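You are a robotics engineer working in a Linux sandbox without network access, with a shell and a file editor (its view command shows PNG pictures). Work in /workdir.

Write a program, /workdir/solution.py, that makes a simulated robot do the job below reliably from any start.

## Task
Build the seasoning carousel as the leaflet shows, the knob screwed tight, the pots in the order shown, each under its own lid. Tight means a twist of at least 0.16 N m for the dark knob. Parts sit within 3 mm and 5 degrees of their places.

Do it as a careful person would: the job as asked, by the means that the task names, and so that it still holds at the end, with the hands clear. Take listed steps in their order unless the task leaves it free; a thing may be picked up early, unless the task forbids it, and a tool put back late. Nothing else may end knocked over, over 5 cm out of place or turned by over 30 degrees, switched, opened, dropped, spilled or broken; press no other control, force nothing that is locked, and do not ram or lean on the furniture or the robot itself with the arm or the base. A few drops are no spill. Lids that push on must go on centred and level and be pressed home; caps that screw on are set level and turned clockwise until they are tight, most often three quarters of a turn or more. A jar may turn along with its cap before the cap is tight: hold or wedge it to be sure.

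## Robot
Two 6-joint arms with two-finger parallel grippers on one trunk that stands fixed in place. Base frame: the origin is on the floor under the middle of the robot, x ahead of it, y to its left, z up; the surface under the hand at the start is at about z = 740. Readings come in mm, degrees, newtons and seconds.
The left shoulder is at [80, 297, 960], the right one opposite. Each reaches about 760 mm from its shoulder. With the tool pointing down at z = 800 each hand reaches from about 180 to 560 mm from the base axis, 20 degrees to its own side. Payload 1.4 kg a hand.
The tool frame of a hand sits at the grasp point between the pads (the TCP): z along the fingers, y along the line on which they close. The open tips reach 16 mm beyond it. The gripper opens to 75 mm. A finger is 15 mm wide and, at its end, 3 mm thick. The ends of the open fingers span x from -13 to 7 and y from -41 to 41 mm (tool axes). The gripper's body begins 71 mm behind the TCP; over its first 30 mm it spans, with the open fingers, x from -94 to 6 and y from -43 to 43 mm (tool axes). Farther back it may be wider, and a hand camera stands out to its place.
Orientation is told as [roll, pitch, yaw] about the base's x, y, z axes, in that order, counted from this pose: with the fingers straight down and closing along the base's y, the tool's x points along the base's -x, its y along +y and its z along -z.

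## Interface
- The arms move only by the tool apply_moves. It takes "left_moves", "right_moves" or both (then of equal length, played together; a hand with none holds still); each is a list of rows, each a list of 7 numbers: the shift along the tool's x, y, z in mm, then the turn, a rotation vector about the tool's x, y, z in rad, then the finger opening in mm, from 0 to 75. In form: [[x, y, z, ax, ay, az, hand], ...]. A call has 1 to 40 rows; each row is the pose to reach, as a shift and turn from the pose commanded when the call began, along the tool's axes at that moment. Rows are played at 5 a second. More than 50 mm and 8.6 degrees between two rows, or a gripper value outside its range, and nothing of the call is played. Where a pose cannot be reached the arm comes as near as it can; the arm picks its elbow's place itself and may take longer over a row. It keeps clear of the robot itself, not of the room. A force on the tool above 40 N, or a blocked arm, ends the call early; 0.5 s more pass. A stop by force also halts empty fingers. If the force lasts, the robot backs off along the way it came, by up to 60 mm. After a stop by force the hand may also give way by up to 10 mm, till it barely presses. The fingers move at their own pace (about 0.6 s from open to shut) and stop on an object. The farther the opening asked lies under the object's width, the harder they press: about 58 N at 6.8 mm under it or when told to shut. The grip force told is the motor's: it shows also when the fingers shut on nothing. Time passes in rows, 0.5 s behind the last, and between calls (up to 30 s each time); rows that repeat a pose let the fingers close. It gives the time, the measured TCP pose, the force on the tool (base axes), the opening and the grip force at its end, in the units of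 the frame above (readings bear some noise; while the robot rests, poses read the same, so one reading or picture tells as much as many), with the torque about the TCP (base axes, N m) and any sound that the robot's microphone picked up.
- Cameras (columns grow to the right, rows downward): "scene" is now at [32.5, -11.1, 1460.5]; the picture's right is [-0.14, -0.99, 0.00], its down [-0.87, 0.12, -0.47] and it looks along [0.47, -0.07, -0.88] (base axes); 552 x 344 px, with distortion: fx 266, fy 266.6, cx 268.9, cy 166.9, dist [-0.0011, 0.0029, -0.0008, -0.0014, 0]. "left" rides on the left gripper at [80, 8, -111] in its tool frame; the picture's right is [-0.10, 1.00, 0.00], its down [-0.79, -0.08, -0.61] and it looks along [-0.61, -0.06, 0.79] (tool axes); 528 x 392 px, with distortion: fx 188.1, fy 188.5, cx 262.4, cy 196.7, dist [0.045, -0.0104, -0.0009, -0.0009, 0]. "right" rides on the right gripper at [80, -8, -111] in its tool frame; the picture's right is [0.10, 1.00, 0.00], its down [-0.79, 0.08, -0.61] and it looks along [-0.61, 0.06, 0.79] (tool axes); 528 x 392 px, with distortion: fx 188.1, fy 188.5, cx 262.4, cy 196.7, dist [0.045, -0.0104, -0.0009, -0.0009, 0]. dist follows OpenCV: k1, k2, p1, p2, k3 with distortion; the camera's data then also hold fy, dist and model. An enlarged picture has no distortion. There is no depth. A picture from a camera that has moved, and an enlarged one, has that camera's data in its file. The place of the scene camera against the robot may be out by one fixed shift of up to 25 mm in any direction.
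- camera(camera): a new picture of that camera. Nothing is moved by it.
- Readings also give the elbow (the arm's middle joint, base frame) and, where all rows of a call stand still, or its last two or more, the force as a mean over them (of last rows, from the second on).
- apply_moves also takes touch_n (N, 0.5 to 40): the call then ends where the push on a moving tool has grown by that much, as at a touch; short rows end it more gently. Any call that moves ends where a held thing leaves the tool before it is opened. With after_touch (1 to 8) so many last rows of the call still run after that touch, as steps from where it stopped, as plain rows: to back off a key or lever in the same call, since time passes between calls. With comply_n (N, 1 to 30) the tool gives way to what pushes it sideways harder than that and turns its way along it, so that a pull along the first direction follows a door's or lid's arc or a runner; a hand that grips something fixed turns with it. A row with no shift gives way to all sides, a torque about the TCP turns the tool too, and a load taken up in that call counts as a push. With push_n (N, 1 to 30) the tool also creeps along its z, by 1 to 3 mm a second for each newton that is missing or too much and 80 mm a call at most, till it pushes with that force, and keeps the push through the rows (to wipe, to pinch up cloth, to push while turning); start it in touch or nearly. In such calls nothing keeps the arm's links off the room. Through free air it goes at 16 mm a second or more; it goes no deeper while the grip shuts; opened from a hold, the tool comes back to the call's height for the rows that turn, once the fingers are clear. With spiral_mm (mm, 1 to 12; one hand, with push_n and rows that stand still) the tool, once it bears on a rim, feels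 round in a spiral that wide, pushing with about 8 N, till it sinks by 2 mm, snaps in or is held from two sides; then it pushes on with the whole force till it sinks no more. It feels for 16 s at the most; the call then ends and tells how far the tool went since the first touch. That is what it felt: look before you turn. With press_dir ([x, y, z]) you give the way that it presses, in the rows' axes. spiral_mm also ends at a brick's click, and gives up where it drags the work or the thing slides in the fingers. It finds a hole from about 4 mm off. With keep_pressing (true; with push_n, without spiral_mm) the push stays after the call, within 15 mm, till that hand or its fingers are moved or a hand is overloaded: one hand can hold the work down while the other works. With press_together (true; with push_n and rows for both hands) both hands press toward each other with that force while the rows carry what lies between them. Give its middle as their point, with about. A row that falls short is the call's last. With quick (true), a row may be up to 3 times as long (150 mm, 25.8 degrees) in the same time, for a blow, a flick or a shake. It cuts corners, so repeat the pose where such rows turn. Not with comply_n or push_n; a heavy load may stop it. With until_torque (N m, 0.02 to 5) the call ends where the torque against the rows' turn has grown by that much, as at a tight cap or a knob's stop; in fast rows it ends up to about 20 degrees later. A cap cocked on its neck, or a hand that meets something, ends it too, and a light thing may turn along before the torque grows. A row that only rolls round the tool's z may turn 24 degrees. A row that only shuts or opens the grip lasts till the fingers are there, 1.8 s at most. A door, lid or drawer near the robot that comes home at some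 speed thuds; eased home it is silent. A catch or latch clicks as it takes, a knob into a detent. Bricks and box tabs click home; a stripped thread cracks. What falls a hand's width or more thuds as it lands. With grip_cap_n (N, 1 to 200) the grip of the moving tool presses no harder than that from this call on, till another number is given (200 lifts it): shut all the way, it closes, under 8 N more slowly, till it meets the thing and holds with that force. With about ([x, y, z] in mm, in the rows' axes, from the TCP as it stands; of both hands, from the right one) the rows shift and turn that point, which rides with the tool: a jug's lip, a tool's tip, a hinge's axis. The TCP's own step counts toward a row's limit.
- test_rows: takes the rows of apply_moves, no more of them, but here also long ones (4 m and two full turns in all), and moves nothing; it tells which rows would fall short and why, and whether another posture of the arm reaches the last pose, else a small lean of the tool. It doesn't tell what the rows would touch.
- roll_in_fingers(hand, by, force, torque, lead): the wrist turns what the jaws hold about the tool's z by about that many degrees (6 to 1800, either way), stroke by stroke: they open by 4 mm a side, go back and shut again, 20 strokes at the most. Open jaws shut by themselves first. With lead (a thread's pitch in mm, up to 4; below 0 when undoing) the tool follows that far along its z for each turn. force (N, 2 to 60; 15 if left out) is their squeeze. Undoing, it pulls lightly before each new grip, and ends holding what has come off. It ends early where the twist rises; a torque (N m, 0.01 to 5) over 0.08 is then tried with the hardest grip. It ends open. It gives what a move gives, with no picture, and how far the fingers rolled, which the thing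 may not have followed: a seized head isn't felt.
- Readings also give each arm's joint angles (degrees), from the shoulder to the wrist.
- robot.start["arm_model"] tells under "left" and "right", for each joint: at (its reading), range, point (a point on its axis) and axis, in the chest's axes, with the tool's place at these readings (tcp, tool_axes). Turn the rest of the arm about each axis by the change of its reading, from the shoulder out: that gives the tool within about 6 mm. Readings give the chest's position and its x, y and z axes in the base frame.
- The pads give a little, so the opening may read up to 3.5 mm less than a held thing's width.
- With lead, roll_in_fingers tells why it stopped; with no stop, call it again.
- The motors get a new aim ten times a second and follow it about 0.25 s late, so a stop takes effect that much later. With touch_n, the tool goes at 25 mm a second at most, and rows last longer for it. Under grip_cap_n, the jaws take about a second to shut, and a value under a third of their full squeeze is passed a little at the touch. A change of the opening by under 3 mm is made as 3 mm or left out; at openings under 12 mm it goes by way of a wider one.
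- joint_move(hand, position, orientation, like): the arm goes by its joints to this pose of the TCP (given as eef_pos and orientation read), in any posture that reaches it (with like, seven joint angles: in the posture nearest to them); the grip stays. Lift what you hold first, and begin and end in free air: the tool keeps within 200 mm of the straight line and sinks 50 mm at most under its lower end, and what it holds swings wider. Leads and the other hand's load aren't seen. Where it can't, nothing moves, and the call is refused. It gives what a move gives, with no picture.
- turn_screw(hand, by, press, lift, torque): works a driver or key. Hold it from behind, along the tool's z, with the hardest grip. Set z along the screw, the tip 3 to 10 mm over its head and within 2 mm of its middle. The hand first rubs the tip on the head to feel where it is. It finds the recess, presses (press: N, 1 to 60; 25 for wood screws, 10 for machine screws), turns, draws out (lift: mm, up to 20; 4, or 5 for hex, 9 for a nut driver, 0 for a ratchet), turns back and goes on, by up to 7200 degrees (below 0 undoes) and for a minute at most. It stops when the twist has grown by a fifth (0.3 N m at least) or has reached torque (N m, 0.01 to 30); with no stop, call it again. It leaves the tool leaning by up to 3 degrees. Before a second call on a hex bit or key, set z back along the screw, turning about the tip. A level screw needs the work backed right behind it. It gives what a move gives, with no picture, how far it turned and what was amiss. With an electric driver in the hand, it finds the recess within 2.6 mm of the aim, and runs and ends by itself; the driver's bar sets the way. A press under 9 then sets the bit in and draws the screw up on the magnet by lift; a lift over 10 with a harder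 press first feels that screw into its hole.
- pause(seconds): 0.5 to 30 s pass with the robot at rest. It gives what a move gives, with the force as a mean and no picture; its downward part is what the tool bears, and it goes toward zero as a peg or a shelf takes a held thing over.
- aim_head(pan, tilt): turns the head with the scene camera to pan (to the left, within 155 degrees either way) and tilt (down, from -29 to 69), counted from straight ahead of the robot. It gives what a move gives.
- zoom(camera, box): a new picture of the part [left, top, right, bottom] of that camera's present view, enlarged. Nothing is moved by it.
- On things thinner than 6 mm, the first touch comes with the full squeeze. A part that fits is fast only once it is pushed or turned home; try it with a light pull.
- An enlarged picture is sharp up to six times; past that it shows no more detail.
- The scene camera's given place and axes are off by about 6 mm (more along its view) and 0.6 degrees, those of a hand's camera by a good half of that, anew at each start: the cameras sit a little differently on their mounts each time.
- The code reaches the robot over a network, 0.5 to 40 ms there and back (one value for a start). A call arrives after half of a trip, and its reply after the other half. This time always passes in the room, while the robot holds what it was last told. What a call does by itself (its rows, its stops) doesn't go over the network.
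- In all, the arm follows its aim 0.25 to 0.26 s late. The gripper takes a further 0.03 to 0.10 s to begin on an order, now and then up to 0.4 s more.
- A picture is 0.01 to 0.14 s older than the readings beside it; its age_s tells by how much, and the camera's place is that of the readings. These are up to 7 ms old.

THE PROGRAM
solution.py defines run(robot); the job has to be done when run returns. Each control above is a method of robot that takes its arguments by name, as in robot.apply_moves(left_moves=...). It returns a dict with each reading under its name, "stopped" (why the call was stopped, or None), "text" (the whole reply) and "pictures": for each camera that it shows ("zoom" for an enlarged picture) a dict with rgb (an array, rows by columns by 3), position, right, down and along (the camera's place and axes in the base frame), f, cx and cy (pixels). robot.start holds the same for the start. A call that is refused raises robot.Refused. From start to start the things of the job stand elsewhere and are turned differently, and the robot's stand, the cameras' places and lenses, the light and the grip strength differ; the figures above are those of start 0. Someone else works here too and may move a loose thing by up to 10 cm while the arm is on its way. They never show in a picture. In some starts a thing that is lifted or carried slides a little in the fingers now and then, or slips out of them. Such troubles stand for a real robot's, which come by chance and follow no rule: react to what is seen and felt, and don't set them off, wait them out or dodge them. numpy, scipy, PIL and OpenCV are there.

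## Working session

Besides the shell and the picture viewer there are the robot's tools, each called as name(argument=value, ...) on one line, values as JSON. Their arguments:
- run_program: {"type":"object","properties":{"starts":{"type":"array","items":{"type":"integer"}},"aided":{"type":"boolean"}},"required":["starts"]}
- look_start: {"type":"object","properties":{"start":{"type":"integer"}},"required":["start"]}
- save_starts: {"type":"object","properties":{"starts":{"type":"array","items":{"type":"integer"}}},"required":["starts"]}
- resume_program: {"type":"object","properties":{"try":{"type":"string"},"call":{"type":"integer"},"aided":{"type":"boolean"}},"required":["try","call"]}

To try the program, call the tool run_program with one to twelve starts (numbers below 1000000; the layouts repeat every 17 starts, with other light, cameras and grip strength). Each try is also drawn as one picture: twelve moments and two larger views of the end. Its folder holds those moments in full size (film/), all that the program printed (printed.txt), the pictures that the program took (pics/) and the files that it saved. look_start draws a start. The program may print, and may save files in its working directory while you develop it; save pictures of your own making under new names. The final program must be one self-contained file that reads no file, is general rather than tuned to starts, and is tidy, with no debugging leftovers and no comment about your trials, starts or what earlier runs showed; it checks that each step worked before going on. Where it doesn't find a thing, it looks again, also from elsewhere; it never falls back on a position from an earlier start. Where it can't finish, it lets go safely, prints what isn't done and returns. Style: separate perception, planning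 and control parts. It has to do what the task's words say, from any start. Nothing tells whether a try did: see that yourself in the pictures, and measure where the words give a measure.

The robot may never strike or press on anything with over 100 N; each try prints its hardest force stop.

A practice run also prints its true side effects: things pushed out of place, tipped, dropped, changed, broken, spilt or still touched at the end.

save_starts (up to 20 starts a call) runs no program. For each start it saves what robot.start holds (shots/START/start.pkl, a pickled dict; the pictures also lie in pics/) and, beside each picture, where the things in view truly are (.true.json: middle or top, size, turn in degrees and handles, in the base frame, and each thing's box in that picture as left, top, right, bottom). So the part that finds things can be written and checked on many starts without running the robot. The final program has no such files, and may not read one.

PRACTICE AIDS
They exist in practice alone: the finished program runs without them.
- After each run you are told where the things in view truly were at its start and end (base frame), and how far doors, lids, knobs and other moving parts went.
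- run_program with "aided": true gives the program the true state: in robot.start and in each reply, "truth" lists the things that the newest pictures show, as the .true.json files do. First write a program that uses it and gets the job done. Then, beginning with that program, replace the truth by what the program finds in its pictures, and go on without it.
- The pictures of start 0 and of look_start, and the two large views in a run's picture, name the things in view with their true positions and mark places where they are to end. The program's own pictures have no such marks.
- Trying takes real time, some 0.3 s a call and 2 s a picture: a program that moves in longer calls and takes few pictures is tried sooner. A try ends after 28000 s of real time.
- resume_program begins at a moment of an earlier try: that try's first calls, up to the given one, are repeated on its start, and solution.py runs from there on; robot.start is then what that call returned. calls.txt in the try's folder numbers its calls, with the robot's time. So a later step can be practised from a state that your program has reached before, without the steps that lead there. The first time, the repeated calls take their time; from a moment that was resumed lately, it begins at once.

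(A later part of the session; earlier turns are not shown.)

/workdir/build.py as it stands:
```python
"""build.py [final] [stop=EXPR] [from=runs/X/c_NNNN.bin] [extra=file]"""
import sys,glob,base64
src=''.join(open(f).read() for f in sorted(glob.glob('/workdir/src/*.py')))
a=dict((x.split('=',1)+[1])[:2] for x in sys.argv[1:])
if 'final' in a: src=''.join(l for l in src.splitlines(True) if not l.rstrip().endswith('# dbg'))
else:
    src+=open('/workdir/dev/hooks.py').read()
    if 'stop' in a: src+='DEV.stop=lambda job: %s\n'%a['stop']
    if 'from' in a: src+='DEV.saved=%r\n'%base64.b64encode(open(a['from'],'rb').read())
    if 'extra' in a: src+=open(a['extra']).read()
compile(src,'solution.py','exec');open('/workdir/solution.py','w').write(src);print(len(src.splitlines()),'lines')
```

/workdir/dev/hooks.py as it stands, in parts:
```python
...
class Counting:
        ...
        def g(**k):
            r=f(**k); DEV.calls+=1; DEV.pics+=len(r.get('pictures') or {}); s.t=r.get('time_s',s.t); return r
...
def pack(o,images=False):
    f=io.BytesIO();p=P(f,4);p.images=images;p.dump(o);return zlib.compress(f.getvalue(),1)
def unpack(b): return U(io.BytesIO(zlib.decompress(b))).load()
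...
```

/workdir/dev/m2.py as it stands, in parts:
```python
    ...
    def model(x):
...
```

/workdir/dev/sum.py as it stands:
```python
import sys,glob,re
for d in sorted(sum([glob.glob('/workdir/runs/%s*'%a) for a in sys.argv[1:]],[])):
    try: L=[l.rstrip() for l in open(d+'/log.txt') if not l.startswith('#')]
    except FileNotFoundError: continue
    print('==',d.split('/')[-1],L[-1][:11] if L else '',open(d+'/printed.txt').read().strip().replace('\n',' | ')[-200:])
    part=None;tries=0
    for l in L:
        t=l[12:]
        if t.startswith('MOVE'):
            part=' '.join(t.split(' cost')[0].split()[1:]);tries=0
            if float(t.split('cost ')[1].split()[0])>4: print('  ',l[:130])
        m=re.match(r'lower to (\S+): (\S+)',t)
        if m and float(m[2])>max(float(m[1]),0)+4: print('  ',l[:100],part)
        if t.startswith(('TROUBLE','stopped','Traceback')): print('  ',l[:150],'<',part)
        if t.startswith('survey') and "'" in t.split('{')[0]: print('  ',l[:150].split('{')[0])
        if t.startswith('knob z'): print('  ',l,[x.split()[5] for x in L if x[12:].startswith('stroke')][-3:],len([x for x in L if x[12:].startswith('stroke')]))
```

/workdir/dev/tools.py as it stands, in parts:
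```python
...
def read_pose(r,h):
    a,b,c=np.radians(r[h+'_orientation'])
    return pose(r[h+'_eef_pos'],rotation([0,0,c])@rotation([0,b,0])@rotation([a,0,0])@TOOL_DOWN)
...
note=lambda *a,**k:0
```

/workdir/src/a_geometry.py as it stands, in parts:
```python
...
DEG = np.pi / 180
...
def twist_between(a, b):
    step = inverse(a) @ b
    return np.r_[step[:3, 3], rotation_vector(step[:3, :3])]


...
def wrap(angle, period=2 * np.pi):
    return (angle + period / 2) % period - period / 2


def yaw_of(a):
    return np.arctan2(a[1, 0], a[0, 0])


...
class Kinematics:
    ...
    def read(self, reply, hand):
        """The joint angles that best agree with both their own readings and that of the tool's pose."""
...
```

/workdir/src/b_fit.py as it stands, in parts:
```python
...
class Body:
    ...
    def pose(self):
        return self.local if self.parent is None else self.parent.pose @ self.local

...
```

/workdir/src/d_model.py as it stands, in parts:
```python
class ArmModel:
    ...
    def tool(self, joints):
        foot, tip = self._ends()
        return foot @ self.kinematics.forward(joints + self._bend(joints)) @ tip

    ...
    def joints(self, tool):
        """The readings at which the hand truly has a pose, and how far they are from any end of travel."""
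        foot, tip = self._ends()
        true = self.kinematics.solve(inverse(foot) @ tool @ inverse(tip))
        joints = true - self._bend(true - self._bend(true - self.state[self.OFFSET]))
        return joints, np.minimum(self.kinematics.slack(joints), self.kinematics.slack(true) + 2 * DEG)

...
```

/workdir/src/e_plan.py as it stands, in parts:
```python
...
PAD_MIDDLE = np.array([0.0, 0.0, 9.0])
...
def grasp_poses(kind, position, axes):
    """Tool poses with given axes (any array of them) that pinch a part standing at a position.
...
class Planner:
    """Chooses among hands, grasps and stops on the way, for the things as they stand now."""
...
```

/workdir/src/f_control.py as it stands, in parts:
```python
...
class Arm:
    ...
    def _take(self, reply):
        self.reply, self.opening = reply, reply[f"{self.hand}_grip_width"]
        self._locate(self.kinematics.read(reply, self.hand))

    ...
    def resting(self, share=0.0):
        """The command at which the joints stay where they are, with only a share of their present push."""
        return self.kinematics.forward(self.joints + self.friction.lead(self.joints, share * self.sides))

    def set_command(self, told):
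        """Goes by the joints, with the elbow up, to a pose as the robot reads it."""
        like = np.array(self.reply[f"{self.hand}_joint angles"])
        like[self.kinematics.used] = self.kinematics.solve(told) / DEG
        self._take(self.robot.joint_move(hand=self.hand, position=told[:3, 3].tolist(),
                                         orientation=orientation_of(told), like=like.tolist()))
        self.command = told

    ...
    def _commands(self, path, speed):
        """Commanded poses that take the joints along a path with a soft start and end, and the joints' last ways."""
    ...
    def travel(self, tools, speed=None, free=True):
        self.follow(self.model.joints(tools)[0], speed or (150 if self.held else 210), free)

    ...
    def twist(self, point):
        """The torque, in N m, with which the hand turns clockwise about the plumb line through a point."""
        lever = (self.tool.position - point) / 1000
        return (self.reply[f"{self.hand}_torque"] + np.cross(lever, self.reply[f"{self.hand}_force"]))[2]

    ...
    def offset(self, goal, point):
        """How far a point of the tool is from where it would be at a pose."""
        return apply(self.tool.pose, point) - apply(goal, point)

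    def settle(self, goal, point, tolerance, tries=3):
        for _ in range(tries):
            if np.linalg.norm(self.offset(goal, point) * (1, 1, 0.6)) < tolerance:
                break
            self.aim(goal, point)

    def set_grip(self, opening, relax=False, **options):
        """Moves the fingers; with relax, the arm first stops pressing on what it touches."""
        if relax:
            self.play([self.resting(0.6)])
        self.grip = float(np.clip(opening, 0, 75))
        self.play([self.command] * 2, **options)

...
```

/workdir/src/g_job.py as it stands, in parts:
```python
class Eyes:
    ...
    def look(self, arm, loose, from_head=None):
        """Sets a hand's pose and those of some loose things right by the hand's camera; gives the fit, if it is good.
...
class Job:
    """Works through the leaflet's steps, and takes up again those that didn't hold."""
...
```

```bash
cd /workdir && python dev/sum.py 023 | cut -c1-220 | head -60; cat runs/023_start40/calls.txt | head -5; ls runs/023_start40 | grep -v '^[cdo]_' 
```

```text
== 023_start40  748 1168.3 The carousel is built. | calls 748 pics 233 cpu 147
    233  364.0 MOVE ball 6 left cost 9.5 -20/54 -50/15 [735.63 104.43 740.  ] -> [300.  15. 740.]
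    337  498.0 lower to -2.0: 6.4 [2.22 1.8 ] [5.2, 0.7, 7.3] knob right
    356  518.1 lower to -2.0: 7.5 [2.21 0.55] [1.8, -0.7, 5.6] knob right
    368  531.3 lower to -2.0: 7.9 [ 2.11 -0.09] [4.5, 0.7, 6.3] knob right
    377  540.7 lower to 4.0: 8.4 [1.51 1.06] [1.0, 0.0, 4.3] knob right
    377  540.7 TROUBLE the knob doesn't go in < knob right
    549  921.2 knob z 1.0 2 ['0.25', '0.43', '0.40'] 20
== 023_start41  596 1047.3 t the tool; the commanded pose is now the measured one). Not done: green pot, red pot, blue pot, yellow pot, green lid, red lid, blue lid, yellow lid, tightening the knob. | calls 597 pics 192 
    308  441.0 TROUBLE the platter isn't where it was < platter right
    319  445.6 survey, lost ['platter'] missing []
    495  826.4 stopped stopped in row 15 (right hand): the held thing left the tool; the commanded pose is now the measured one time_s: 826.4 < knob right
    496  827.6 TROUBLE the right arm was stopped (stopped in row 15 (right hand): the held thing left the tool; the commanded pose is now the measured on < knob right
    520  877.6 stopped stopped in row 20 (right hand): the held thing left the tool; the commanded pose is now the measured one time_s: 877.6 < knob right
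    521  878.4 TROUBLE the right arm was stopped (stopped in row 20 (right hand): the held thing left the tool; the commanded pose is now the measured on < knob right
    558  962.9 stopped stopped in row 20 (right hand): the held thing left the tool; the commanded pose is now the measured one time_s: 962.9 < knob right
    559  963.7 TROUBLE the right arm was stopped (stopped in row 20 (right hand): the held thing left the tool; the commanded pose is now the measured on < knob right
    595 1046.5 stopped stopped in row 16 (right hand): the held thing left the tool; the commanded pose is now the measured one time_s: 1046.5 < knob right
    596 1047.3 TROUBLE the right arm was stopped (stopped in row 16 (right hand): the held thing left the tool; the commanded pose is now the measured on < knob right
== 023_start42  719 1109.2 The carousel is built. | calls 719 pics 225 cpu 150
     38   83.9 TROUBLE the bush isn't where it was < bush left
     49   89.1 survey, lost ['bush'] missing []
     67  121.3 lower to 12.0: 16.3 [3.82 0.98] [-0.5, -0.6, 1.8] bush left
    340  491.6 lower to -2.0: 5.3 [ 2.31 -1.27] [4.8, -3.0, 7.2] knob left
    484  805.8 knob z -0.2 2 ['0.12', '0.55', '0.44'] 22
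== 023_start43  775 1152.2 The carousel is built. | calls 775 pics 246 cpu 149
    343  474.5 lower to -2.0: 5.5 [ 1.18 -1.02] [2.3, -1.0, 4.9] knob left
    356  488.1 lower to -2.0: 5.9 [ 0.55 -1.59] [5.1, -4.0, 6.6] knob left
    367  499.9 lower to -2.0: 6.6 [ 1.48 -3.05] [2.5, -2.4, 4.5] knob left
    378  511.9 lower to 4.0: 8.4 [ 0.81 -0.89] [-0.7, 0.0, 1.8] knob left
    378  511.9 TROUBLE the knob doesn't go in < knob left
    549  864.2 stopped stopped in row 18 (left hand): the held thing left the tool; the commanded pose is now the measured one time_s: 864.2 < knob left
    550  864.9 TROUBLE the left arm was stopped (stopped in row 18 (left hand): the held thing left the tool; the commanded pose is now the measured one) < knob left
    581  915.2 knob z 0.2 2 ['0.11', '0.56', '0.38'] 24
1 1.5 s joint_move
2 3.1 s joint_move
3 4.5 s aim_head
4 4.6 s camera
5 4.6 s zoom
calls.txt
film
film.png
log.txt
moves.pkl
pics
printed.txt
solution.py
```

View /workdir/runs/023_start41/film.png

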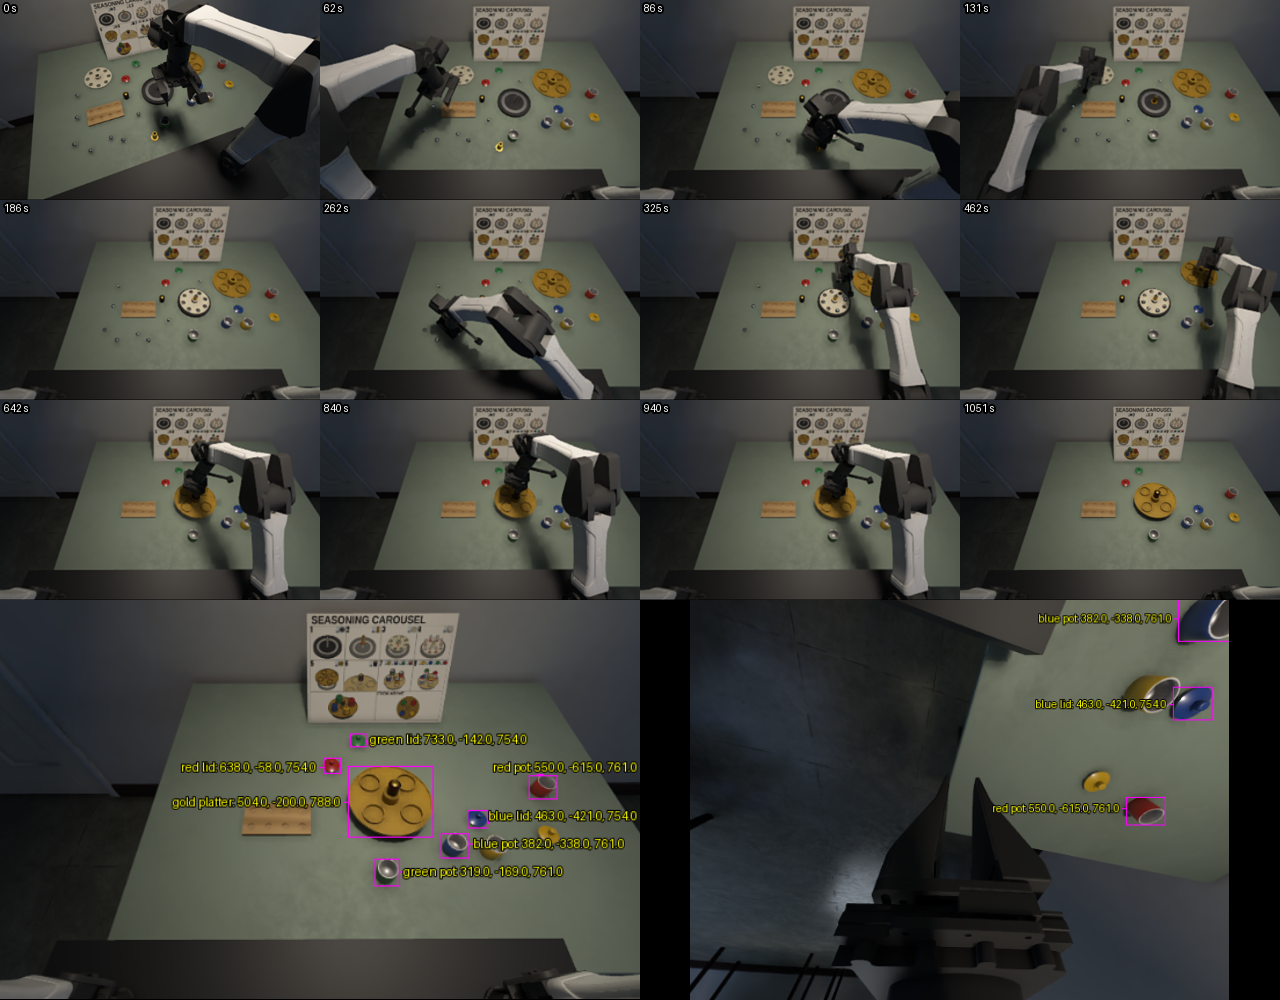

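```bash
cd /workdir && grep -v '^#' runs/023_start41/log.txt | sed -n '/MOVE knob/,$p' | grep -v '^left_\|^right_\|^time_s' | cut -c1-200 | head -90
```

```text
 358  495.5 MOVE knob right cost 0.0 30/18 10/18 [515.24 -35.59 740.  ] -> [ 497.63 -201.27  814.27]
 360  503.8 look 0.87 412 |  2.75 [-0.35 -2.95  0.64  0.22 -0.1   0.13] | knob 0.60 [ 0.24 -1.03  0.   -0.   -0.    0.  ]
 362  505.6 look 0.89 383 |  1.15 [ 0.24 -0.77  0.13  0.05 -0.08  0.02] | knob 0.68 [-0.26  0.11 -0.    0.   -0.    0.  ]
 368  514.4 grasp off [ 0.43  0.84 -0.1 ]
 369  515.6 width 29.1 51.2
 371  518.4 look 0.81 466 |  2.01 [-0.26  1.    1.    0.11 -0.02 -0.19] | knob 0.79 [-0.41  0.49  0.08  0.52 -1.5   0.16]
 371  518.4 align 24 [-0.76  0.07  0.77] tilt 1.6
 375  522.8 look 0.81 459 |  1.49 [-0.76  0.23 -0.49  0.06 -0.02 -0.06] | knob 0.89 [-0.04  0.21  1.04 -0.13  0.1   0.04]
 375  522.8 align 5 [ 1.49 -0.02 -0.77] tilt 0.5
 379  526.7 look 0.82 459 |  0.72 [-0.04  0.01  0.22  0.05 -0.01 -0.04] | knob 0.97 [-0.19 -0.13  0.02 -0.03 -0.05  0.03]
 379  526.7 align 5 [-0.14 -0.25 -1.66] tilt 0.5
 380  528.4 lower to 4.0: 2.0 [-2.42 -0.57] [-6.8, -1.1, 0.6]
 381  529.8 lower to -2.0: 1.8 [-2.13 -0.16] [-3.4, -0.1, 3.4]
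 386  533.2 look 0.82 1119 |  1.84 [ 0.21  0.27  0.99  0.14  0.03 -0.07] | knob 0.88 [ 0.09 -0.65  1.11 -0.81 -0.05  0.  ]
 386  533.2 seated knob [-0.26 -0.49  1.1 ] tilt 0.8
 397  538.1 loose
 397  538.1 verify knob 67 0.97 True yellow 0.92 0.30
 397  538.1 survey, lost [] missing []
 397  538.1 SCREW right 80/12 -60/12
 399  546.7 look 0.79 497 |  2.63 [ 1.91 -0.51 -1.03  0.4   0.22  0.09] | knob 0.72 [ 0.    0.   -0.06  0.    0.    0.  ]
 403  556.2 stroke 0 twist 0.06 z 7.6 [ 0.75 -0.44 -0.09] 42.8 0.1 F [-4.5, -1.2, -0.8] lead5 0.6 []
 406  569.9 stroke 1 twist 0.09 z 7.6 [ 0.47  1.2  -0.61] 29.1 35.3 F [-1.3, -0.5, 1.1] lead5 0.7 []
 411  585.5 stroke 2 twist 0.09 z 7.6 [ 1.34  0.33 -0.09] 29.1 34.8 F [-0.5, 0.5, 0.1] lead5 0.8 []
 416  601.0 stroke 3 twist 0.11 z 7.6 [0.8  0.95 0.36] 28.7 34.7 F [-1.2, 0.7, -0.1] lead5 0.7 []
 420  610.0 look 0.79 506 |  1.78 [ 1.15 -0.51 -1.05  0.19  0.08  0.03] | knob 0.79 [ 0.   -0.   -1.22  0.    0.    0.  ]
 422  617.3 stroke 4 twist 0.09 z 6.4 [0.65 1.42 0.71] 28.9 35.1 F [-7.8, -1.0, 0.8] lead5 0.6 []
 427  633.2 stroke 5 twist 0.13 z 6.4 [ 0.49  1.28 -1.19] 29.1 35.0 F [-6.8, -2.0, -0.1] lead5 0.9 []
 433  650.2 stroke 6 twist 0.08 z 6.4 [ 0.79  1.05 -1.14] 28.9 34.5 F [-6.7, -0.9, 0.4] lead5 0.9 []
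 438  665.8 stroke 7 twist 0.11 z 6.4 [0.83 0.56 0.29] 28.7 33.0 F [-5.2, -0.1, -0.7] lead5 1.0 []
 442  674.8 look 0.78 498 |  1.42 [ 0.82 -0.27 -0.82  0.12  0.07  0.  ] | knob 0.75 [ 0.    0.   -1.61  0.    0.    0.  ]
 445  683.1 stroke 8 twist 0.09 z 4.8 [ 1.38  0.48 -1.01] 29.1 33.9 F [-2.7, -1.3, -0.3] lead5 1.0 []
 451  700.1 stroke 9 twist 0.08 z 4.8 [ 1.45  0.69 -1.41] 28.9 34.7 F [-6.3, -1.6, 0.0] lead5 0.6 []
 456  715.6 stroke 10 twist 0.08 z 4.8 [ 1.05  1.41 -1.29] 29.1 35.3 F [-3.0, 1.2, -0.7] lead5 0.9 []
 461  731.0 stroke 11 twist 0.10 z 4.8 [ 1.27  1.23 -0.42] 28.9 35.0 F [-2.1, -0.3, 0.7] lead5 0.7 []
 465  740.2 look 0.80 502 |  1.14 [ 0.85 -0.39 -0.84  0.08  0.02  0.06] | knob 0.85 [ 0.   -0.   -1.74  0.    0.    0.  ]
 467  747.1 stroke 12 twist 0.04 z 3.1 [1.52 0.74 0.58] 28.7 33.8 F [-5.7, -0.9, -0.2] lead5 0.9 []
 472  762.7 stroke 13 twist 0.06 z 3.1 [ 1.11  1.04 -0.37] 29.1 35.3 F [-6.0, -0.2, -0.9] lead5 0.8 []
 477  778.0 stroke 14 twist 0.10 z 3.1 [ 1.41  0.84 -0.49] 29.1 35.6 F [-1.4, 0.3, 0.8] lead5 0.9 []
 483  795.0 stroke 15 twist 0.07 z 3.1 [ 1.14  0.74 -0.51] 28.7 34.0 F [-6.1, -1.0, 1.1] lead5 0.9 []
 487  804.0 look 0.79 488 |  0.99 [ 0.74 -0.4  -0.64  0.09  0.02  0.06] | knob 0.82 [ 0.    0.   -2.27  0.    0.    0.  ]
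 490  812.3 stroke 16 twist 0.21 z 0.8 [ 3.08 -0.89 -0.77] 28.9 34.7 F [-0.1, -0.8, 1.0] lead5 1.7 []
 495  826.4 stopped stopped in row 15 (right hand): the held thing left the tool; the commanded pose is now the measured one time_s: 826.4
 496  827.6 TROUBLE the right arm was stopped (stopped in row 15 (right hand): the held thing left the tool; the commanded pose is now the measured one)
 507  831.8 loose
 507  831.8 survey, lost [] missing []
 507  831.8 SCREW right 80/12 -60/12
 509  839.9 look 0.81 513 |  0.96 [ 0.52 -0.15 -0.59  0.1   0.02  0.07] | knob 0.77 [ 0.   -0.   -0.48  0.    0.    0.  ]
 511  847.0 stroke 0 twist 0.07 z 0.3 [ 0.85 -1.26  1.21] 42.8 0.1 F [-2.0, 0.0, 0.0] lead5 0.6 []
 514  860.8 stroke 1 twist 0.06 z 0.3 [ 7.91 -8.56  0.87] 25.8 34.9 F [-2.0, -1.9, 1.0] lead5 0.4 []
 520  877.6 stopped stopped in row 20 (right hand): the held thing left the tool; the commanded pose is now the measured one time_s: 877.6
 521  878.4 TROUBLE the right arm was stopped (stopped in row 20 (right hand): the held thing left the tool; the commanded pose is now the measured one)
 532  882.6 loose
 532  882.6 survey, lost [] missing []
 532  882.6 SCREW right 80/12 -60/12
 534  891.1 look 0.80 502 |  0.92 [ 0.18  0.21 -0.64  0.05  0.03  0.05] | knob 0.79 [-0.  0. -0.  0.  0.  0.]
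 538  900.8 stroke 0 twist 0.10 z 0.3 [ 1.19  0.87 -0.17] 43.4 0.1 F [-2.4, -0.5, 1.9] lead5 0.4 []
 542  915.5 stroke 1 twist 0.16 z 0.3 [ 8.12 -8.51  0.98] 25.7 33.4 F [2.6, 0.0, -0.5] lead5 0.3 []
 547  931.3 stroke 2 twist 0.24 z 0.3 [ 3.48 -3.36 -0.21] 28.7 34.5 F [-5.0, -1.0, 0.3] lead5 1.5 []
 552  947.0 stroke 3 twist 0.20 z 0.3 [2.05 0.02 0.16] 28.7 35.0 F [-2.5, 0.2, 0.0] lead5 1.5 []
 556  956.0 look 0.81 497 |  0.95 [ 0.69 -0.5  -0.62  0.02  0.03  0.02] | knob 0.73 [ 0.   -0.   -0.01  0.    0.    0.  ]
 558  962.9 stopped stopped in row 20 (right hand): the held thing left the tool; the commanded pose is now the measured one time_s: 962.9
 559  963.7 TROUBLE the right arm was stopped (stopped in row 20 (right hand): the held thing left the tool; the commanded pose is now the measured one)
 570  967.9 loose
 570  967.9 survey, lost [] missing []
 570  967.9 SCREW right 80/12 -60/12
 572  976.6 look 0.78 487 |  0.63 [ 0.52 -0.07 -0.38  0.05  0.03  0.05] | knob 0.71 [-0.   -0.   -0.05  0.    0.    0.  ]
 575  985.0 stroke 0 twist 0.12 z 0.3 [ 0.92 -0.18  0.58] 42.8 0.1 F [-0.9, 0.1, -0.7] lead5 0.5 []
 579 1000.2 stroke 1 twist 0.24 z 0.3 [2.02 0.57 0.85] 28.9 34.1 F [1.1, 1.4, -0.3] lead5 1.6 []
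 584 1015.8 stroke 2 twist -0.02 z 0.3 [ 8.06 -8.06  0.77] 26.0 34.8 F [1.0, -0.3, 0.7] lead5 0.4 []
 589 1031.8 stroke 3 twist 0.05 z 0.3 [ 8.32 -8.17  0.74] 25.8 34.1 F [1.2, -1.0, 1.4] lead5 0.6 []
 593 1040.8 look 0.80 500 |  0.59 [ 0.68 -0.32 -0.22 -0.    0.03  0.04] | knob 0.72 [0.   0.   0.11 0.   0.   0.  ]
 595 1046.5 stopped stopped in row 16 (right hand): the held thing left the tool; the commanded pose is now the measured one time_s: 1046.5
 596 1047.3 TROUBLE the right arm was stopped (stopped in row 16 (right hand): the held thing left the tool; the commanded pose is now the measured one)
```

```bash
cd /workdir && for s in 40 42 43; do echo == $s; grep -v '^#' runs/023_start$s/log.txt | sed -n '/MOVE knob/,/SCREW/p' | grep -v '^left_\|^right_\|^time_s' | cut -c1-170 | grep -v ' look ' | head -44; done
```

```text
== 40
 320  468.5 MOVE knob right cost 0.0 50/15 10/15 [366.5   83.06 740.  ] -> [ 505.19 -205.89  813.97]
 328  485.4 grasp off [ 0.54 -0.41 -1.4 ]
 329  486.6 width 28.8 51.8
 331  490.4 align 24 [-0.93 -2.38  0.62] tilt 0.9
 335  494.8 align 5 [ 0.1  -0.12 -0.71] tilt 0.4
 336  496.6 lower to 4.0: 6.8 [ 2.37 -0.28] [1.2, 1.5, 3.7]
 337  498.0 lower to -2.0: 6.4 [2.22 1.8 ] [5.2, 0.7, 7.3]
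 339  499.4 align 24 [-0.35 -0.18  3.05] tilt 1.1
 343  504.1 align 5 [-4.08 -1.28 -2.98] tilt 1.4
 347  508.2 align 5 [-1.32 -0.24  0.54] tilt 0.3
 351  512.1 align 5 [1.38 0.21 0.44] tilt 0.4
 354  514.9 align 5 [0.84 0.21 0.18] tilt 0.4
 355  516.7 lower to 4.0: 7.8 [1.9  1.26] [2.0, 0.3, 3.7]
 356  518.1 lower to -2.0: 7.5 [2.21 0.55] [1.8, -0.7, 5.6]
 358  519.4 align 24 [ 0.77  0.08 -0.14] tilt 0.3
 362  524.2 align 5 [1.77 0.23 2.14] tilt 0.6
 366  528.2 align 5 [ 0.51 -0.49  1.31] tilt 0.4
 367  529.9 lower to 4.0: 7.9 [ 1.96 -0.24] [2.2, -0.3, 3.2]
 368  531.3 lower to -2.0: 7.9 [ 2.11 -0.09] [4.5, 0.7, 6.3]
 370  532.6 align 24 [-1.06 -0.74 -4.42] tilt 0.8
 374  537.2 align 5 [ 0.59 -1.13  0.65] tilt 0.3
 376  539.1 align 5 [ 0.14 -0.17 -0.97] tilt 0.2
 377  540.7 lower to 4.0: 8.4 [1.51 1.06] [1.0, 0.0, 4.3]
 377  540.7 TROUBLE the knob doesn't go in
 379  545.1 align 24 [-0.07 -2.92 -0.94] tilt 0.4
 381  548.4 lower to -2.0: 3.0 [1.56 0.16] [-2.7, 0.2, 3.0]
 396  556.1 loose
 396  556.1 survey, lost [] missing []
 396  556.1 MOVE knob right cost 0.0 -10/15 10/15 [ 549.03 -376.31  740.  ] -> [ 505.11 -206.08  813.64]
 405  572.9 grasp off [-0.27 -0.37 -1.41]
 406  574.0 width 28.8 51.5
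 408  576.8 align 24 [ 0.19 -0.26  2.03] tilt 0.8
 412  581.4 align 5 [ 2.12  0.57 -0.43] tilt 0.3
 416  585.4 align 5 [-0.91 -0.42 -0.15] tilt 0.9
 417  587.2 lower to 4.0: 4.7 [-2.19 -0.81] [-3.2, -0.8, 2.5]
 418  588.6 lower to -2.0: 1.2 [-1.78 -1.26] [0.4, -0.7, 4.7]
 423  592.1 seated knob [-0.65 -0.99  0.76] tilt 0.4
 434  597.1 loose
 434  597.1 verify knob 65 0.95 True yellow 0.93 0.29
 434  597.1 survey, lost [] missing []
 434  597.1 SCREW right 80/21 -60/21
== 42
 319  460.6 MOVE knob left cost 0.1 20/24 -30/24 [530.25 425.92 740.  ] -> [508.85  -4.62 814.38]
 327  473.8 grasp off [ 1.1   0.06 -1.51]
 328  475.0 width 28.9 48.2
 330  479.7 align 24 [-2.13 -0.39  0.4 ] tilt 0.5
 334  484.3 align 5 [-1.82  0.72 -0.47] tilt 0.4
 338  488.4 align 5 [ 1.04 -0.19 -0.47] tilt 1.0
 339  490.3 lower to 4.0: 5.5 [ 2.17 -0.46] [-0.4, 1.0, 2.3]
 340  491.6 lower to -2.0: 5.3 [ 2.31 -1.27] [4.8, -3.0, 7.2]
 342  493.2 align 24 [-1.06  1.62 -1.92] tilt 0.6
 344  495.2 align 5 [-0.54  0.78  0.37] tilt 0.2
 345  497.1 lower to 4.0: 2.6 [-1.85  1.57] [-1.6, 0.0, 3.0]
 346  498.4 lower to -2.0: 1.4 [-1.36  1.78] [2.5, -3.2, 5.8]
 351  501.9 seated knob [-1.28 -0.32  0.74] tilt 0.7
 362  507.6 loose
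 362  507.6 verify knob 64 0.86 True yellow 0.96 0.30
 362  507.6 survey, lost [] missing []
 362  507.6 SCREW left 20/36 -90/36
== 43
 324  446.2 MOVE knob left cost 0.1 30/27 -30/27 [396.98 465.42 740.  ] -> [513.7   -2.29 814.35]
 330  457.0 grasp off [ 0.37 -0.42 -0.06]
 331  458.1 width 28.7 48.0
 333  462.9 align 24 [-1.35  1.38 -3.64] tilt 0.2
 337  467.4 align 5 [-1.37 -0.79  1.27] tilt 0.1
 341  471.5 align 5 [ 0.27 -0.21  1.57] tilt 0.5
 342  473.2 lower to 4.0: 5.9 [ 1.51 -0.61] [1.9, -0.1, 2.6]
 343  474.5 lower to -2.0: 5.5 [ 1.18 -1.02] [2.3, -1.0, 4.9]
 345  475.8 align 24 [-2.42  1.37 -5.67] tilt 0.6
 349  480.3 align 5 [ 0.22 -1.24 -0.02] tilt 0.1
 352  483.2 align 5 [-1.41 -0.5   0.01] tilt 0.1
 354  485.0 align 5 [-0.77 -0.67  0.35] tilt 0.2
 355  486.8 lower to 4.0: 6.2 [ 0.8  -0.87] [1.6, -3.1, 4.2]
 356  488.1 lower to -2.0: 5.9 [ 0.55 -1.59] [5.1, -4.0, 6.6]
 358  489.5 align 24 [-1.84  0.28 -0.98] tilt 0.2
 362  494.0 align 5 [-0.13 -1.03  1.02] tilt 0.1
 365  496.8 align 5 [-0.11 -0.55  0.56] tilt 0.0
 366  498.6 lower to 4.0: 6.9 [ 1.35 -0.8 ] [-0.8, 0.8, 1.8]
 367  499.9 lower to -2.0: 6.6 [ 1.48 -3.05] [2.5, -2.4, 4.5]
 369  501.3 align 24 [-0.33 -0.01  0.32] tilt 0.4
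 373  505.8 align 5 [-1.06  0.02  0.3 ] tilt 1.4
 377  510.2 align 5 [ 0.   -0.64  1.5 ] tilt 0.4
 378  511.9 lower to 4.0: 8.4 [ 0.81 -0.89] [-0.7, 0.0, 1.8]
 378  511.9 TROUBLE the knob doesn't go in
 380  516.0 align 24 [ 2.06 -0.18  2.83] tilt 0.9
 382  519.3 lower to -2.0: 1.7 [0.07 0.02] [-1.8, 0.5, 2.6]
 397  527.3 loose
 397  527.3 survey, lost [] missing []
 397  527.3 MOVE knob left cost 0.1 -20/27 -30/27 [471.35 149.5  740.  ] -> [513.82  -1.72 814.16]
 403  539.6 grasp off [-0.32  0.58  0.51]
 404  540.7 width 28.7 51.8
 406  543.4 align 24 [0.3  0.64 1.53] tilt 0.7
 409  546.7 align 5 [ 0.24 -0.26  0.64] tilt 0.6
 410  548.4 lower to 4.0: 4.6 [ 0.06 -0.25] [0.0, -0.3, 2.2]
 411  549.8 lower to -2.0: 1.0 [-1.29  0.3 ] [2.7, -0.6, 4.3]
 416  553.1 seated knob [-0.4  -0.64  0.66] tilt 0.6
 427  559.1 loose
 427  559.1 verify knob 64 0.90 True yellow 0.96 0.28
 427  559.1 survey, lost [] missing []
 427  559.1 SCREW left 20/39 -90/39
```

```bash
cd /workdir && cat dev/hk.py; for s in 40 42 43; do echo == $s; grep -a ' stroke ' runs/023_start$s/log.txt | (head -2; tail -4) | cut -c1-150; grep -a ' stroke ' runs/023_start$s/log.txt | tail -5 | cut -c1-150; done; for r in runs/020_start3*; do echo $r;  grep -a ' stroke ' $r/log.txt | (head -1 | cut -c1-150) ; grep -a ' stroke ' $r/log.txt | tail -3 | cut -c1-150; done; ls runs/023_start41/d_04*
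```

```text
from tools import *
import types
exec(open('/workdir/dev/hooks.py').read().split('_run=run')[0])
class R0: t=0
DEV.robot=R0();DEV.log=sys.stdout
def undump(f):
    o=unpack(open(f,'rb').read())
    for v in o[2]: v.image=v.image.astype(np.float32)
    return o
== 40
 440  615.1 stroke 0 twist 0.04 z 6.7 [-0.47  0.17 -0.67] 42.8 0.0 F [-6.5, -2.7, 0.0] lead5 0.5 []
 443  628.8 stroke 1 twist 0.09 z 6.7 [-0.03  0.73 -1.57] 29.2 33.9 F [-7.0, -3.9, 0.3] lead5 0.3 []
 520  853.1 stroke 15 twist 0.08 z 1.8 [ 0.53 -0.1  -0.32] 28.8 33.6 F [-6.3, -3.8, -0.4] lead5 0.5 []
 527  870.1 stroke 16 twist 0.27 z 0.0 [ 3.54 -5.82  0.46] 28.8 31.3 F [-6.8, -4.4, 1.0] lead5 2.0 []
 532  885.5 stroke 17 twist 0.25 z 0.0 [ 2.29 -3.66 -0.48] 28.8 37.3 F [-6.0, -4.0, -0.2] lead5 1.8 []
 537  900.8 stroke 18 twist 0.43 z 0.0 [ 5.06 -7.98 -1.23] 28.0 47.3 F [-4.0, -3.9, -1.2] lead5 3.1 []
 542  916.0 stroke 19 twist 0.40 z 0.0 [ 2.79 -4.08 -0.56] 28.8 49.2 F [-6.1, -5.8, -0.1] lead5 2.6 []
== 42
 368  524.6 stroke 0 twist 0.09 z 7.2 [-0.26 -0.08 -0.64] 42.9 0.2 F [-7.4, 3.2, -1.3] lead5 -0.7 []
 371  535.6 stroke 1 twist 0.13 z 7.2 [ 0.72  0.41 -0.77] 28.9 33.5 F [-7.9, 2.0, 0.4] lead5 -0.9 []
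 456  747.8 stroke 17 twist 0.11 z 1.5 [ 0.35  0.69 -1.24] 29.2 38.7 F [-8.3, 1.5, 0.0] lead5 -0.5 []
 461  761.3 stroke 18 twist 0.19 z 1.5 [ 0.58  0.83 -0.5 ] 28.9 38.8 F [-11.3, 4.0, 0.4] lead5 -0.6 []
 466  774.2 stroke 19 twist 0.12 z 1.5 [ 0.59  0.37 -0.64] 28.9 38.8 F [-6.6, 1.6, -0.4] lead5 -1.1 []
 472  787.7 stroke 20 twist 0.55 z -0.1 [ 0.89 -5.3   1.06] 28.9 38.5 F [-11.3, 1.9, -0.9] lead5 -2.7 []
 477  800.6 stroke 21 twist 0.44 z -0.1 [ 0.58 -4.77  0.57] 28.9 38.2 F [-7.7, 0.5, -1.3] lead5 -2.5 []
== 43
 432  574.0 stroke 0 twist 0.07 z 7.6 [-0.37  0.42 -2.21] 42.6 0.1 F [-7.3, 3.0, 0.4] lead5 -0.9 []
 436  586.1 stroke 1 twist 0.11 z 7.6 [ 2.18  1.48 -2.3 ] 29.3 32.6 F [-7.5, 2.6, 1.0] lead5 -0.2 []
 536  835.6 stroke 19 twist 0.18 z 1.6 [ 1.97  0.64 -0.29] 28.7 51.4 F [-8.4, 2.3, -1.1] lead5 -0.2 []
 543  850.3 stroke 20 twist 0.67 z 0.0 [ 2.25 -3.05 -0.15] 28.7 50.8 F [-13.8, 2.4, -0.3] lead5 -2.3 []
 566  885.8 stroke 0 twist 0.11 z -0.0 [ 1.38 -0.25  0.54] 42.6 0.0 F [-7.1, 1.4, -0.4] lead5 -0.6 []
 569  897.0 stroke 1 twist 0.56 z -0.0 [0.91 6.68 0.13] 29.0 33.0 F [-13.1, 5.0, 0.2] lead5 -1.7 []
 574  909.8 stroke 2 twist 0.38 z -0.0 [1.02 6.46 0.69] 29.0 31.4 F [-2.4, 0.7, 0.5] lead5 -1.7 []
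runs/020_start34
 355  501.0 stroke 0 twist 0.06 z 8.2 [-2.03 -2.03 -1.38] 43.0 0.0 F [-7.4, 2.6, -0.7] lead5 -0.6 []
 443  733.0 stroke 17 twist 0.12 z 1.9 [ 1.56  0.88 -0.93] 28.9 33.9 F [-9.0, 3.3, 0.6] lead5 -0.3 []
 448  746.6 stroke 18 twist 0.52 z 1.9 [0.81 2.4  0.68] 28.9 34.6 F [-8.8, 2.1, 0.0] lead5 -2.5 []
 453  760.8 stroke 19 twist 0.48 z 1.9 [-0.14  6.75  0.06] 28.8 33.0 F [-9.1, 3.0, -0.1] lead5 -2.5 []
runs/020_start35
 388  537.5 stroke 0 twist 0.03 z 8.0 [-0.62  0.67 -1.19] 42.8 0.0 F [-7.9, 4.2, -0.5] lead5 -0.5 []
 519  846.5 stroke 0 twist 0.03 z 0.4 [-1.07 -0.32 -1.74] 43.4 0.1 F [-7.2, 2.7, -0.3] lead5 -0.3 []
 523  859.3 stroke 1 twist 0.38 z 0.4 [ 1.64 -5.17  0.26] 28.7 32.7 F [-6.5, 1.9, 0.4] lead5 -2.4 []
 528  872.4 stroke 2 twist 0.40 z 0.4 [ 1.76 -5.11  0.91] 28.7 33.2 F [-2.1, -1.2, 0.5] lead5 -2.4 []
runs/020_start36
runs/020_start37
 427  601.6 stroke 0 twist 0.08 z 7.3 [ 0.97  2.52 -0.25] 42.6 0.0 F [-11.6, -7.6, -1.1] lead5 0.1 []
 522  846.6 stroke 16 twist 0.09 z 1.0 [-0.98  1.76  0.55] 29.0 31.3 F [-3.0, -2.7, 1.0] lead5 0.6 []
 527  860.8 stroke 17 twist 0.64 z 1.0 [-5.49  4.19  0.17] 29.0 32.3 F [-10.0, -6.7, -0.7] lead5 2.9 []
 532  875.2 stroke 18 twist 0.36 z 1.0 [ 3.52 -1.9  -1.26] 29.0 30.7 F [-5.5, -4.9, 0.5] lead5 2.3 []
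runs/020_start38
 475  625.3 stroke 0 twist 0.09 z 7.7 [-0.56  0.53  0.99] 42.7 0.1 F [-8.2, 2.3, -0.4] lead5 -0.7 []
 557  865.0 stroke 15 twist 0.14 z 2.4 [ 1.33  2.78 -0.14] 28.9 34.5 F [-7.9, 3.1, -0.4] lead5 -0.4 []
 564  882.5 stroke 16 twist 0.43 z 0.4 [ 1.83  8.62 -0.98] 28.9 32.9 F [-9.1, 2.5, -0.3] lead5 -1.5 []
 569  898.2 stroke 17 twist 0.70 z 0.4 [1.88 6.8  0.67] 28.9 34.4 F [-15.4, 4.8, -0.4] lead5 -2.2 []
runs/020_start39
 430  584.0 stroke 0 twist 0.08 z 7.5 [ 1.02 -0.98  1.63] 42.8 0.0 F [-5.7, 2.6, -0.6] lead5 -0.5 []
 518  829.4 stroke 16 twist 0.12 z 0.6 [0.66 3.02 0.86] 29.0 31.6 F [-10.0, 3.5, 0.1] lead5 -0.4 []
 523  843.6 stroke 17 twist 0.40 z 0.6 [1.09 7.58 0.4 ] 28.8 30.3 F [5.6, -2.8, 1.4] lead5 -2.4 []
 528  858.1 stroke 18 twist 0.52 z 0.6 [ 0.12 -1.33  0.25] 28.8 30.6 F [-9.2, 1.4, -0.7] lead5 -2.3 []
runs/023_start41/d_0420.bin
runs/023_start41/d_0442.bin
runs/023_start41/d_0465.bin
runs/023_start41/d_0487.bin
```

```bash
cd /workdir && cat > dev/d2c.py <<'E'
import sys
from hk import *
o=unpack(open(sys.argv[1],'rb').read()); n=int(sys.argv[1].split('_')[-1][:4])
open(sys.argv[1].replace('d_','c_'),'wb').write(pack((o[0],n)))
E
cd dev && python d2c.py ../runs/023_start41/d_0487.bin && cd .. && cat > dev/x6.py <<'E'
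def xb(self):
    world=self.world; knob=world.knob
    arm, sweep = Planner(self.arms, world.things).stroke(knob)
    grasps=lambda: grasp_poses("knob", knob.position, sweep)
    self.eyes.look(arm,{knob:[0,0,1.2,0,0,0]})
    def rep(tag):
        G=grasps(); ang=wrap(yaw_of(G[0])-yaw_of(arm.tool.pose))/DEG
        o=arm.tool.pose[:3,1]; g=G[0][:3,1]; ang=-np.arctan2(g[0]*o[1]-g[1]*o[0],g[:2]@o[:2])/DEG
        note(tag,'ang %.1f'%ang,'twist %.3f'%arm.twist(knob.position),'T',arm.reply[arm.hand+'_torque'],'F',arm.reply[arm.hand+'_force'],'lead',arm.lead/DEG,'off',arm.offset(G[0],PAD_MIDDLE),arm.opening,arm.reply[arm.hand+'_finger_force'],arm.reply['stopped'],[l for l in arm.reply['text'].split('\n') if 'sound' in l or 'hear' in l])
    def stroke(n,grip,tag,**opt):
        arm.settle(grasps()[0],PAD_MIDDLE,1.5)
        if grip: arm.set_grip(20,grip_cap_n=grip)
        poses,_,_=arm._commands(arm.model.joints(grasps()[:n+1])[0],200)
        moves=[[*twist_between(arm.command,row).tolist(),arm.grip] for row in poses]
        try: arm._take(arm.robot.apply_moves(**{arm.hand+'_moves':moves},**opt))
        except Exception as e: note('refused',e);return
        arm.command=poses[-1]
        if arm.reply['stopped']:
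            note(arm.reply['text'][:400].replace('\n',' | '))
            arm.command=read_pose(arm.reply,arm.hand)
        rep(tag)
        if arm.reply['stopped']: arm.set_command(arm.resting())
        back()
    def back():
        arm.set_grip(43,relax=True)
        G=grasps();k=int(np.argmax(np.einsum('kij,ij->k',G[:,:3,:3],arm.tool.pose[:3,:3])))
        arm.travel(G[:k+1][::-1] if k else G[:1],240)
    stroke(5,0,'idle short')
    stroke(28,0,'idle long',until_torque=0.1)
    stroke(28,36,'long36',until_torque=0.12)
    arm.settle(grasps()[0],PAD_MIDDLE,1.5); arm.set_grip(20,grip_cap_n=200)
    for k in range(1,11):
        try: arm.travel(grasps()[k-1:k+1],200,free=False)
        except Trouble as e: note(e);break
        rep('step')
    back()
    for k in range(3): stroke(5,200,'short hard')
    stroke(5,0,'idle short')
    for k in range(2): stroke(5,36,'short 36')
    stroke(28,36,'long36',until_torque=0.12)
    stroke(28,200,'long hard',until_torque=0.2)
    stroke(28,200,'long hard',until_torque=0.3)
    self.eyes.look(arm,{knob:[0,0,1.2,0,0,0]})
Job.build=xb
E
python build.py from=runs/023_start41/c_0487.bin extra=dev/x6.py; sed -n '485,490p' runs/023_start41/calls.txt
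```

```text
2193 lines
485 796.9 s apply_moves
486 804.0 s apply_moves
487 804.1 s camera
488 805.8 s apply_moves
489 807.3 s apply_moves
490 812.3 s apply_moves
```

resume_program(try="023_start41", call=487)

```text
start 41: the program ran to its end; ended at 914 s after 78 calls; force stops 0; side effects: none; picture: runs/024_start41/film.png
truly, at the start (base frame, mm): brass bush middle [272.0, -105.0, 766.0], turned 92.0 degrees; ball cage middle [699.0, 86.0, 752.0], turned 174.0 degrees; steel ball middle [610.0, 205.0, 750.0], turned -132.0 degrees; steel ball middle [481.0, 216.0, 750.0], turned -163.0 degrees; steel ball middle [646.0, -255.0, 750.0], turned -178.0 degrees; steel ball middle [305.0, 173.0, 750.0], turned 164.0 degrees; steel ball middle [303.0, 32.0, 750.0], turned 149.0 degrees; steel ball middle [403.0, -65.0, 750.0], turned 153.0 degrees; steel ball middle [353.0, 235.0, 750.0], turned 60.0 degrees; steel ball middle [332.0, 81.0, 750.0], turned -8.0 degrees; gold platter middle [639.0, -432.0, 756.0], turned 172.0 degrees; red pot middle [550.0, -615.0, 761.0], turned 52.0 degrees; red lid middle [638.0, -58.0, 754.0], turned -36.0 degrees; green pot middle [319.0, -169.0, 761.0], turned 36.0 degrees; green lid middle [733.0, -142.0, 754.0], turned -71.0 degrees; blue pot middle [382.0, -338.0, 761.0], turned -54.0 degrees
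truly, at the end (base frame, mm): ball cage middle [504.0, -200.0, 768.0], turned 142.0 degrees; steel ball middle [457.0, -164.0, 762.0], turned -177.0 degrees; steel ball middle [550.0, -235.0, 762.0], turned -169.0 degrees; steel ball middle [511.0, -257.0, 762.0], turned 103.0 degrees; steel ball middle [497.0, -142.0, 762.0], turned 117.0 degrees; steel ball middle [562.0, -193.0, 762.0], turned 129.0 degrees; steel ball middle [539.0, -153.0, 762.0], turned 22.0 degrees; steel ball middle [446.0, -207.0, 762.0], turned -43.0 degrees; gold platter middle [504.0, -200.0, 788.0], turned 180.0 degrees; red lid middle [638.0, -58.0, 754.0], turned -36.0 degrees; green pot middle [319.0, -169.0, 761.0], turned 36.0 degrees; green lid middle [733.0, -142.0, 754.0], turned -71.0 degrees; blue pot middle [382.0, -338.0, 761.0], turned -54.0 degrees; blue lid middle [463.0, -421.0, 754.0], turned 27.0 degrees; yellow pot middle [375.0, -427.0, 761.0], turned -149.0 degrees; dark knob middle [505.0, -200.0, 824.0], turned 71.0 degrees
calls 565 pics 2 cpu 2
```

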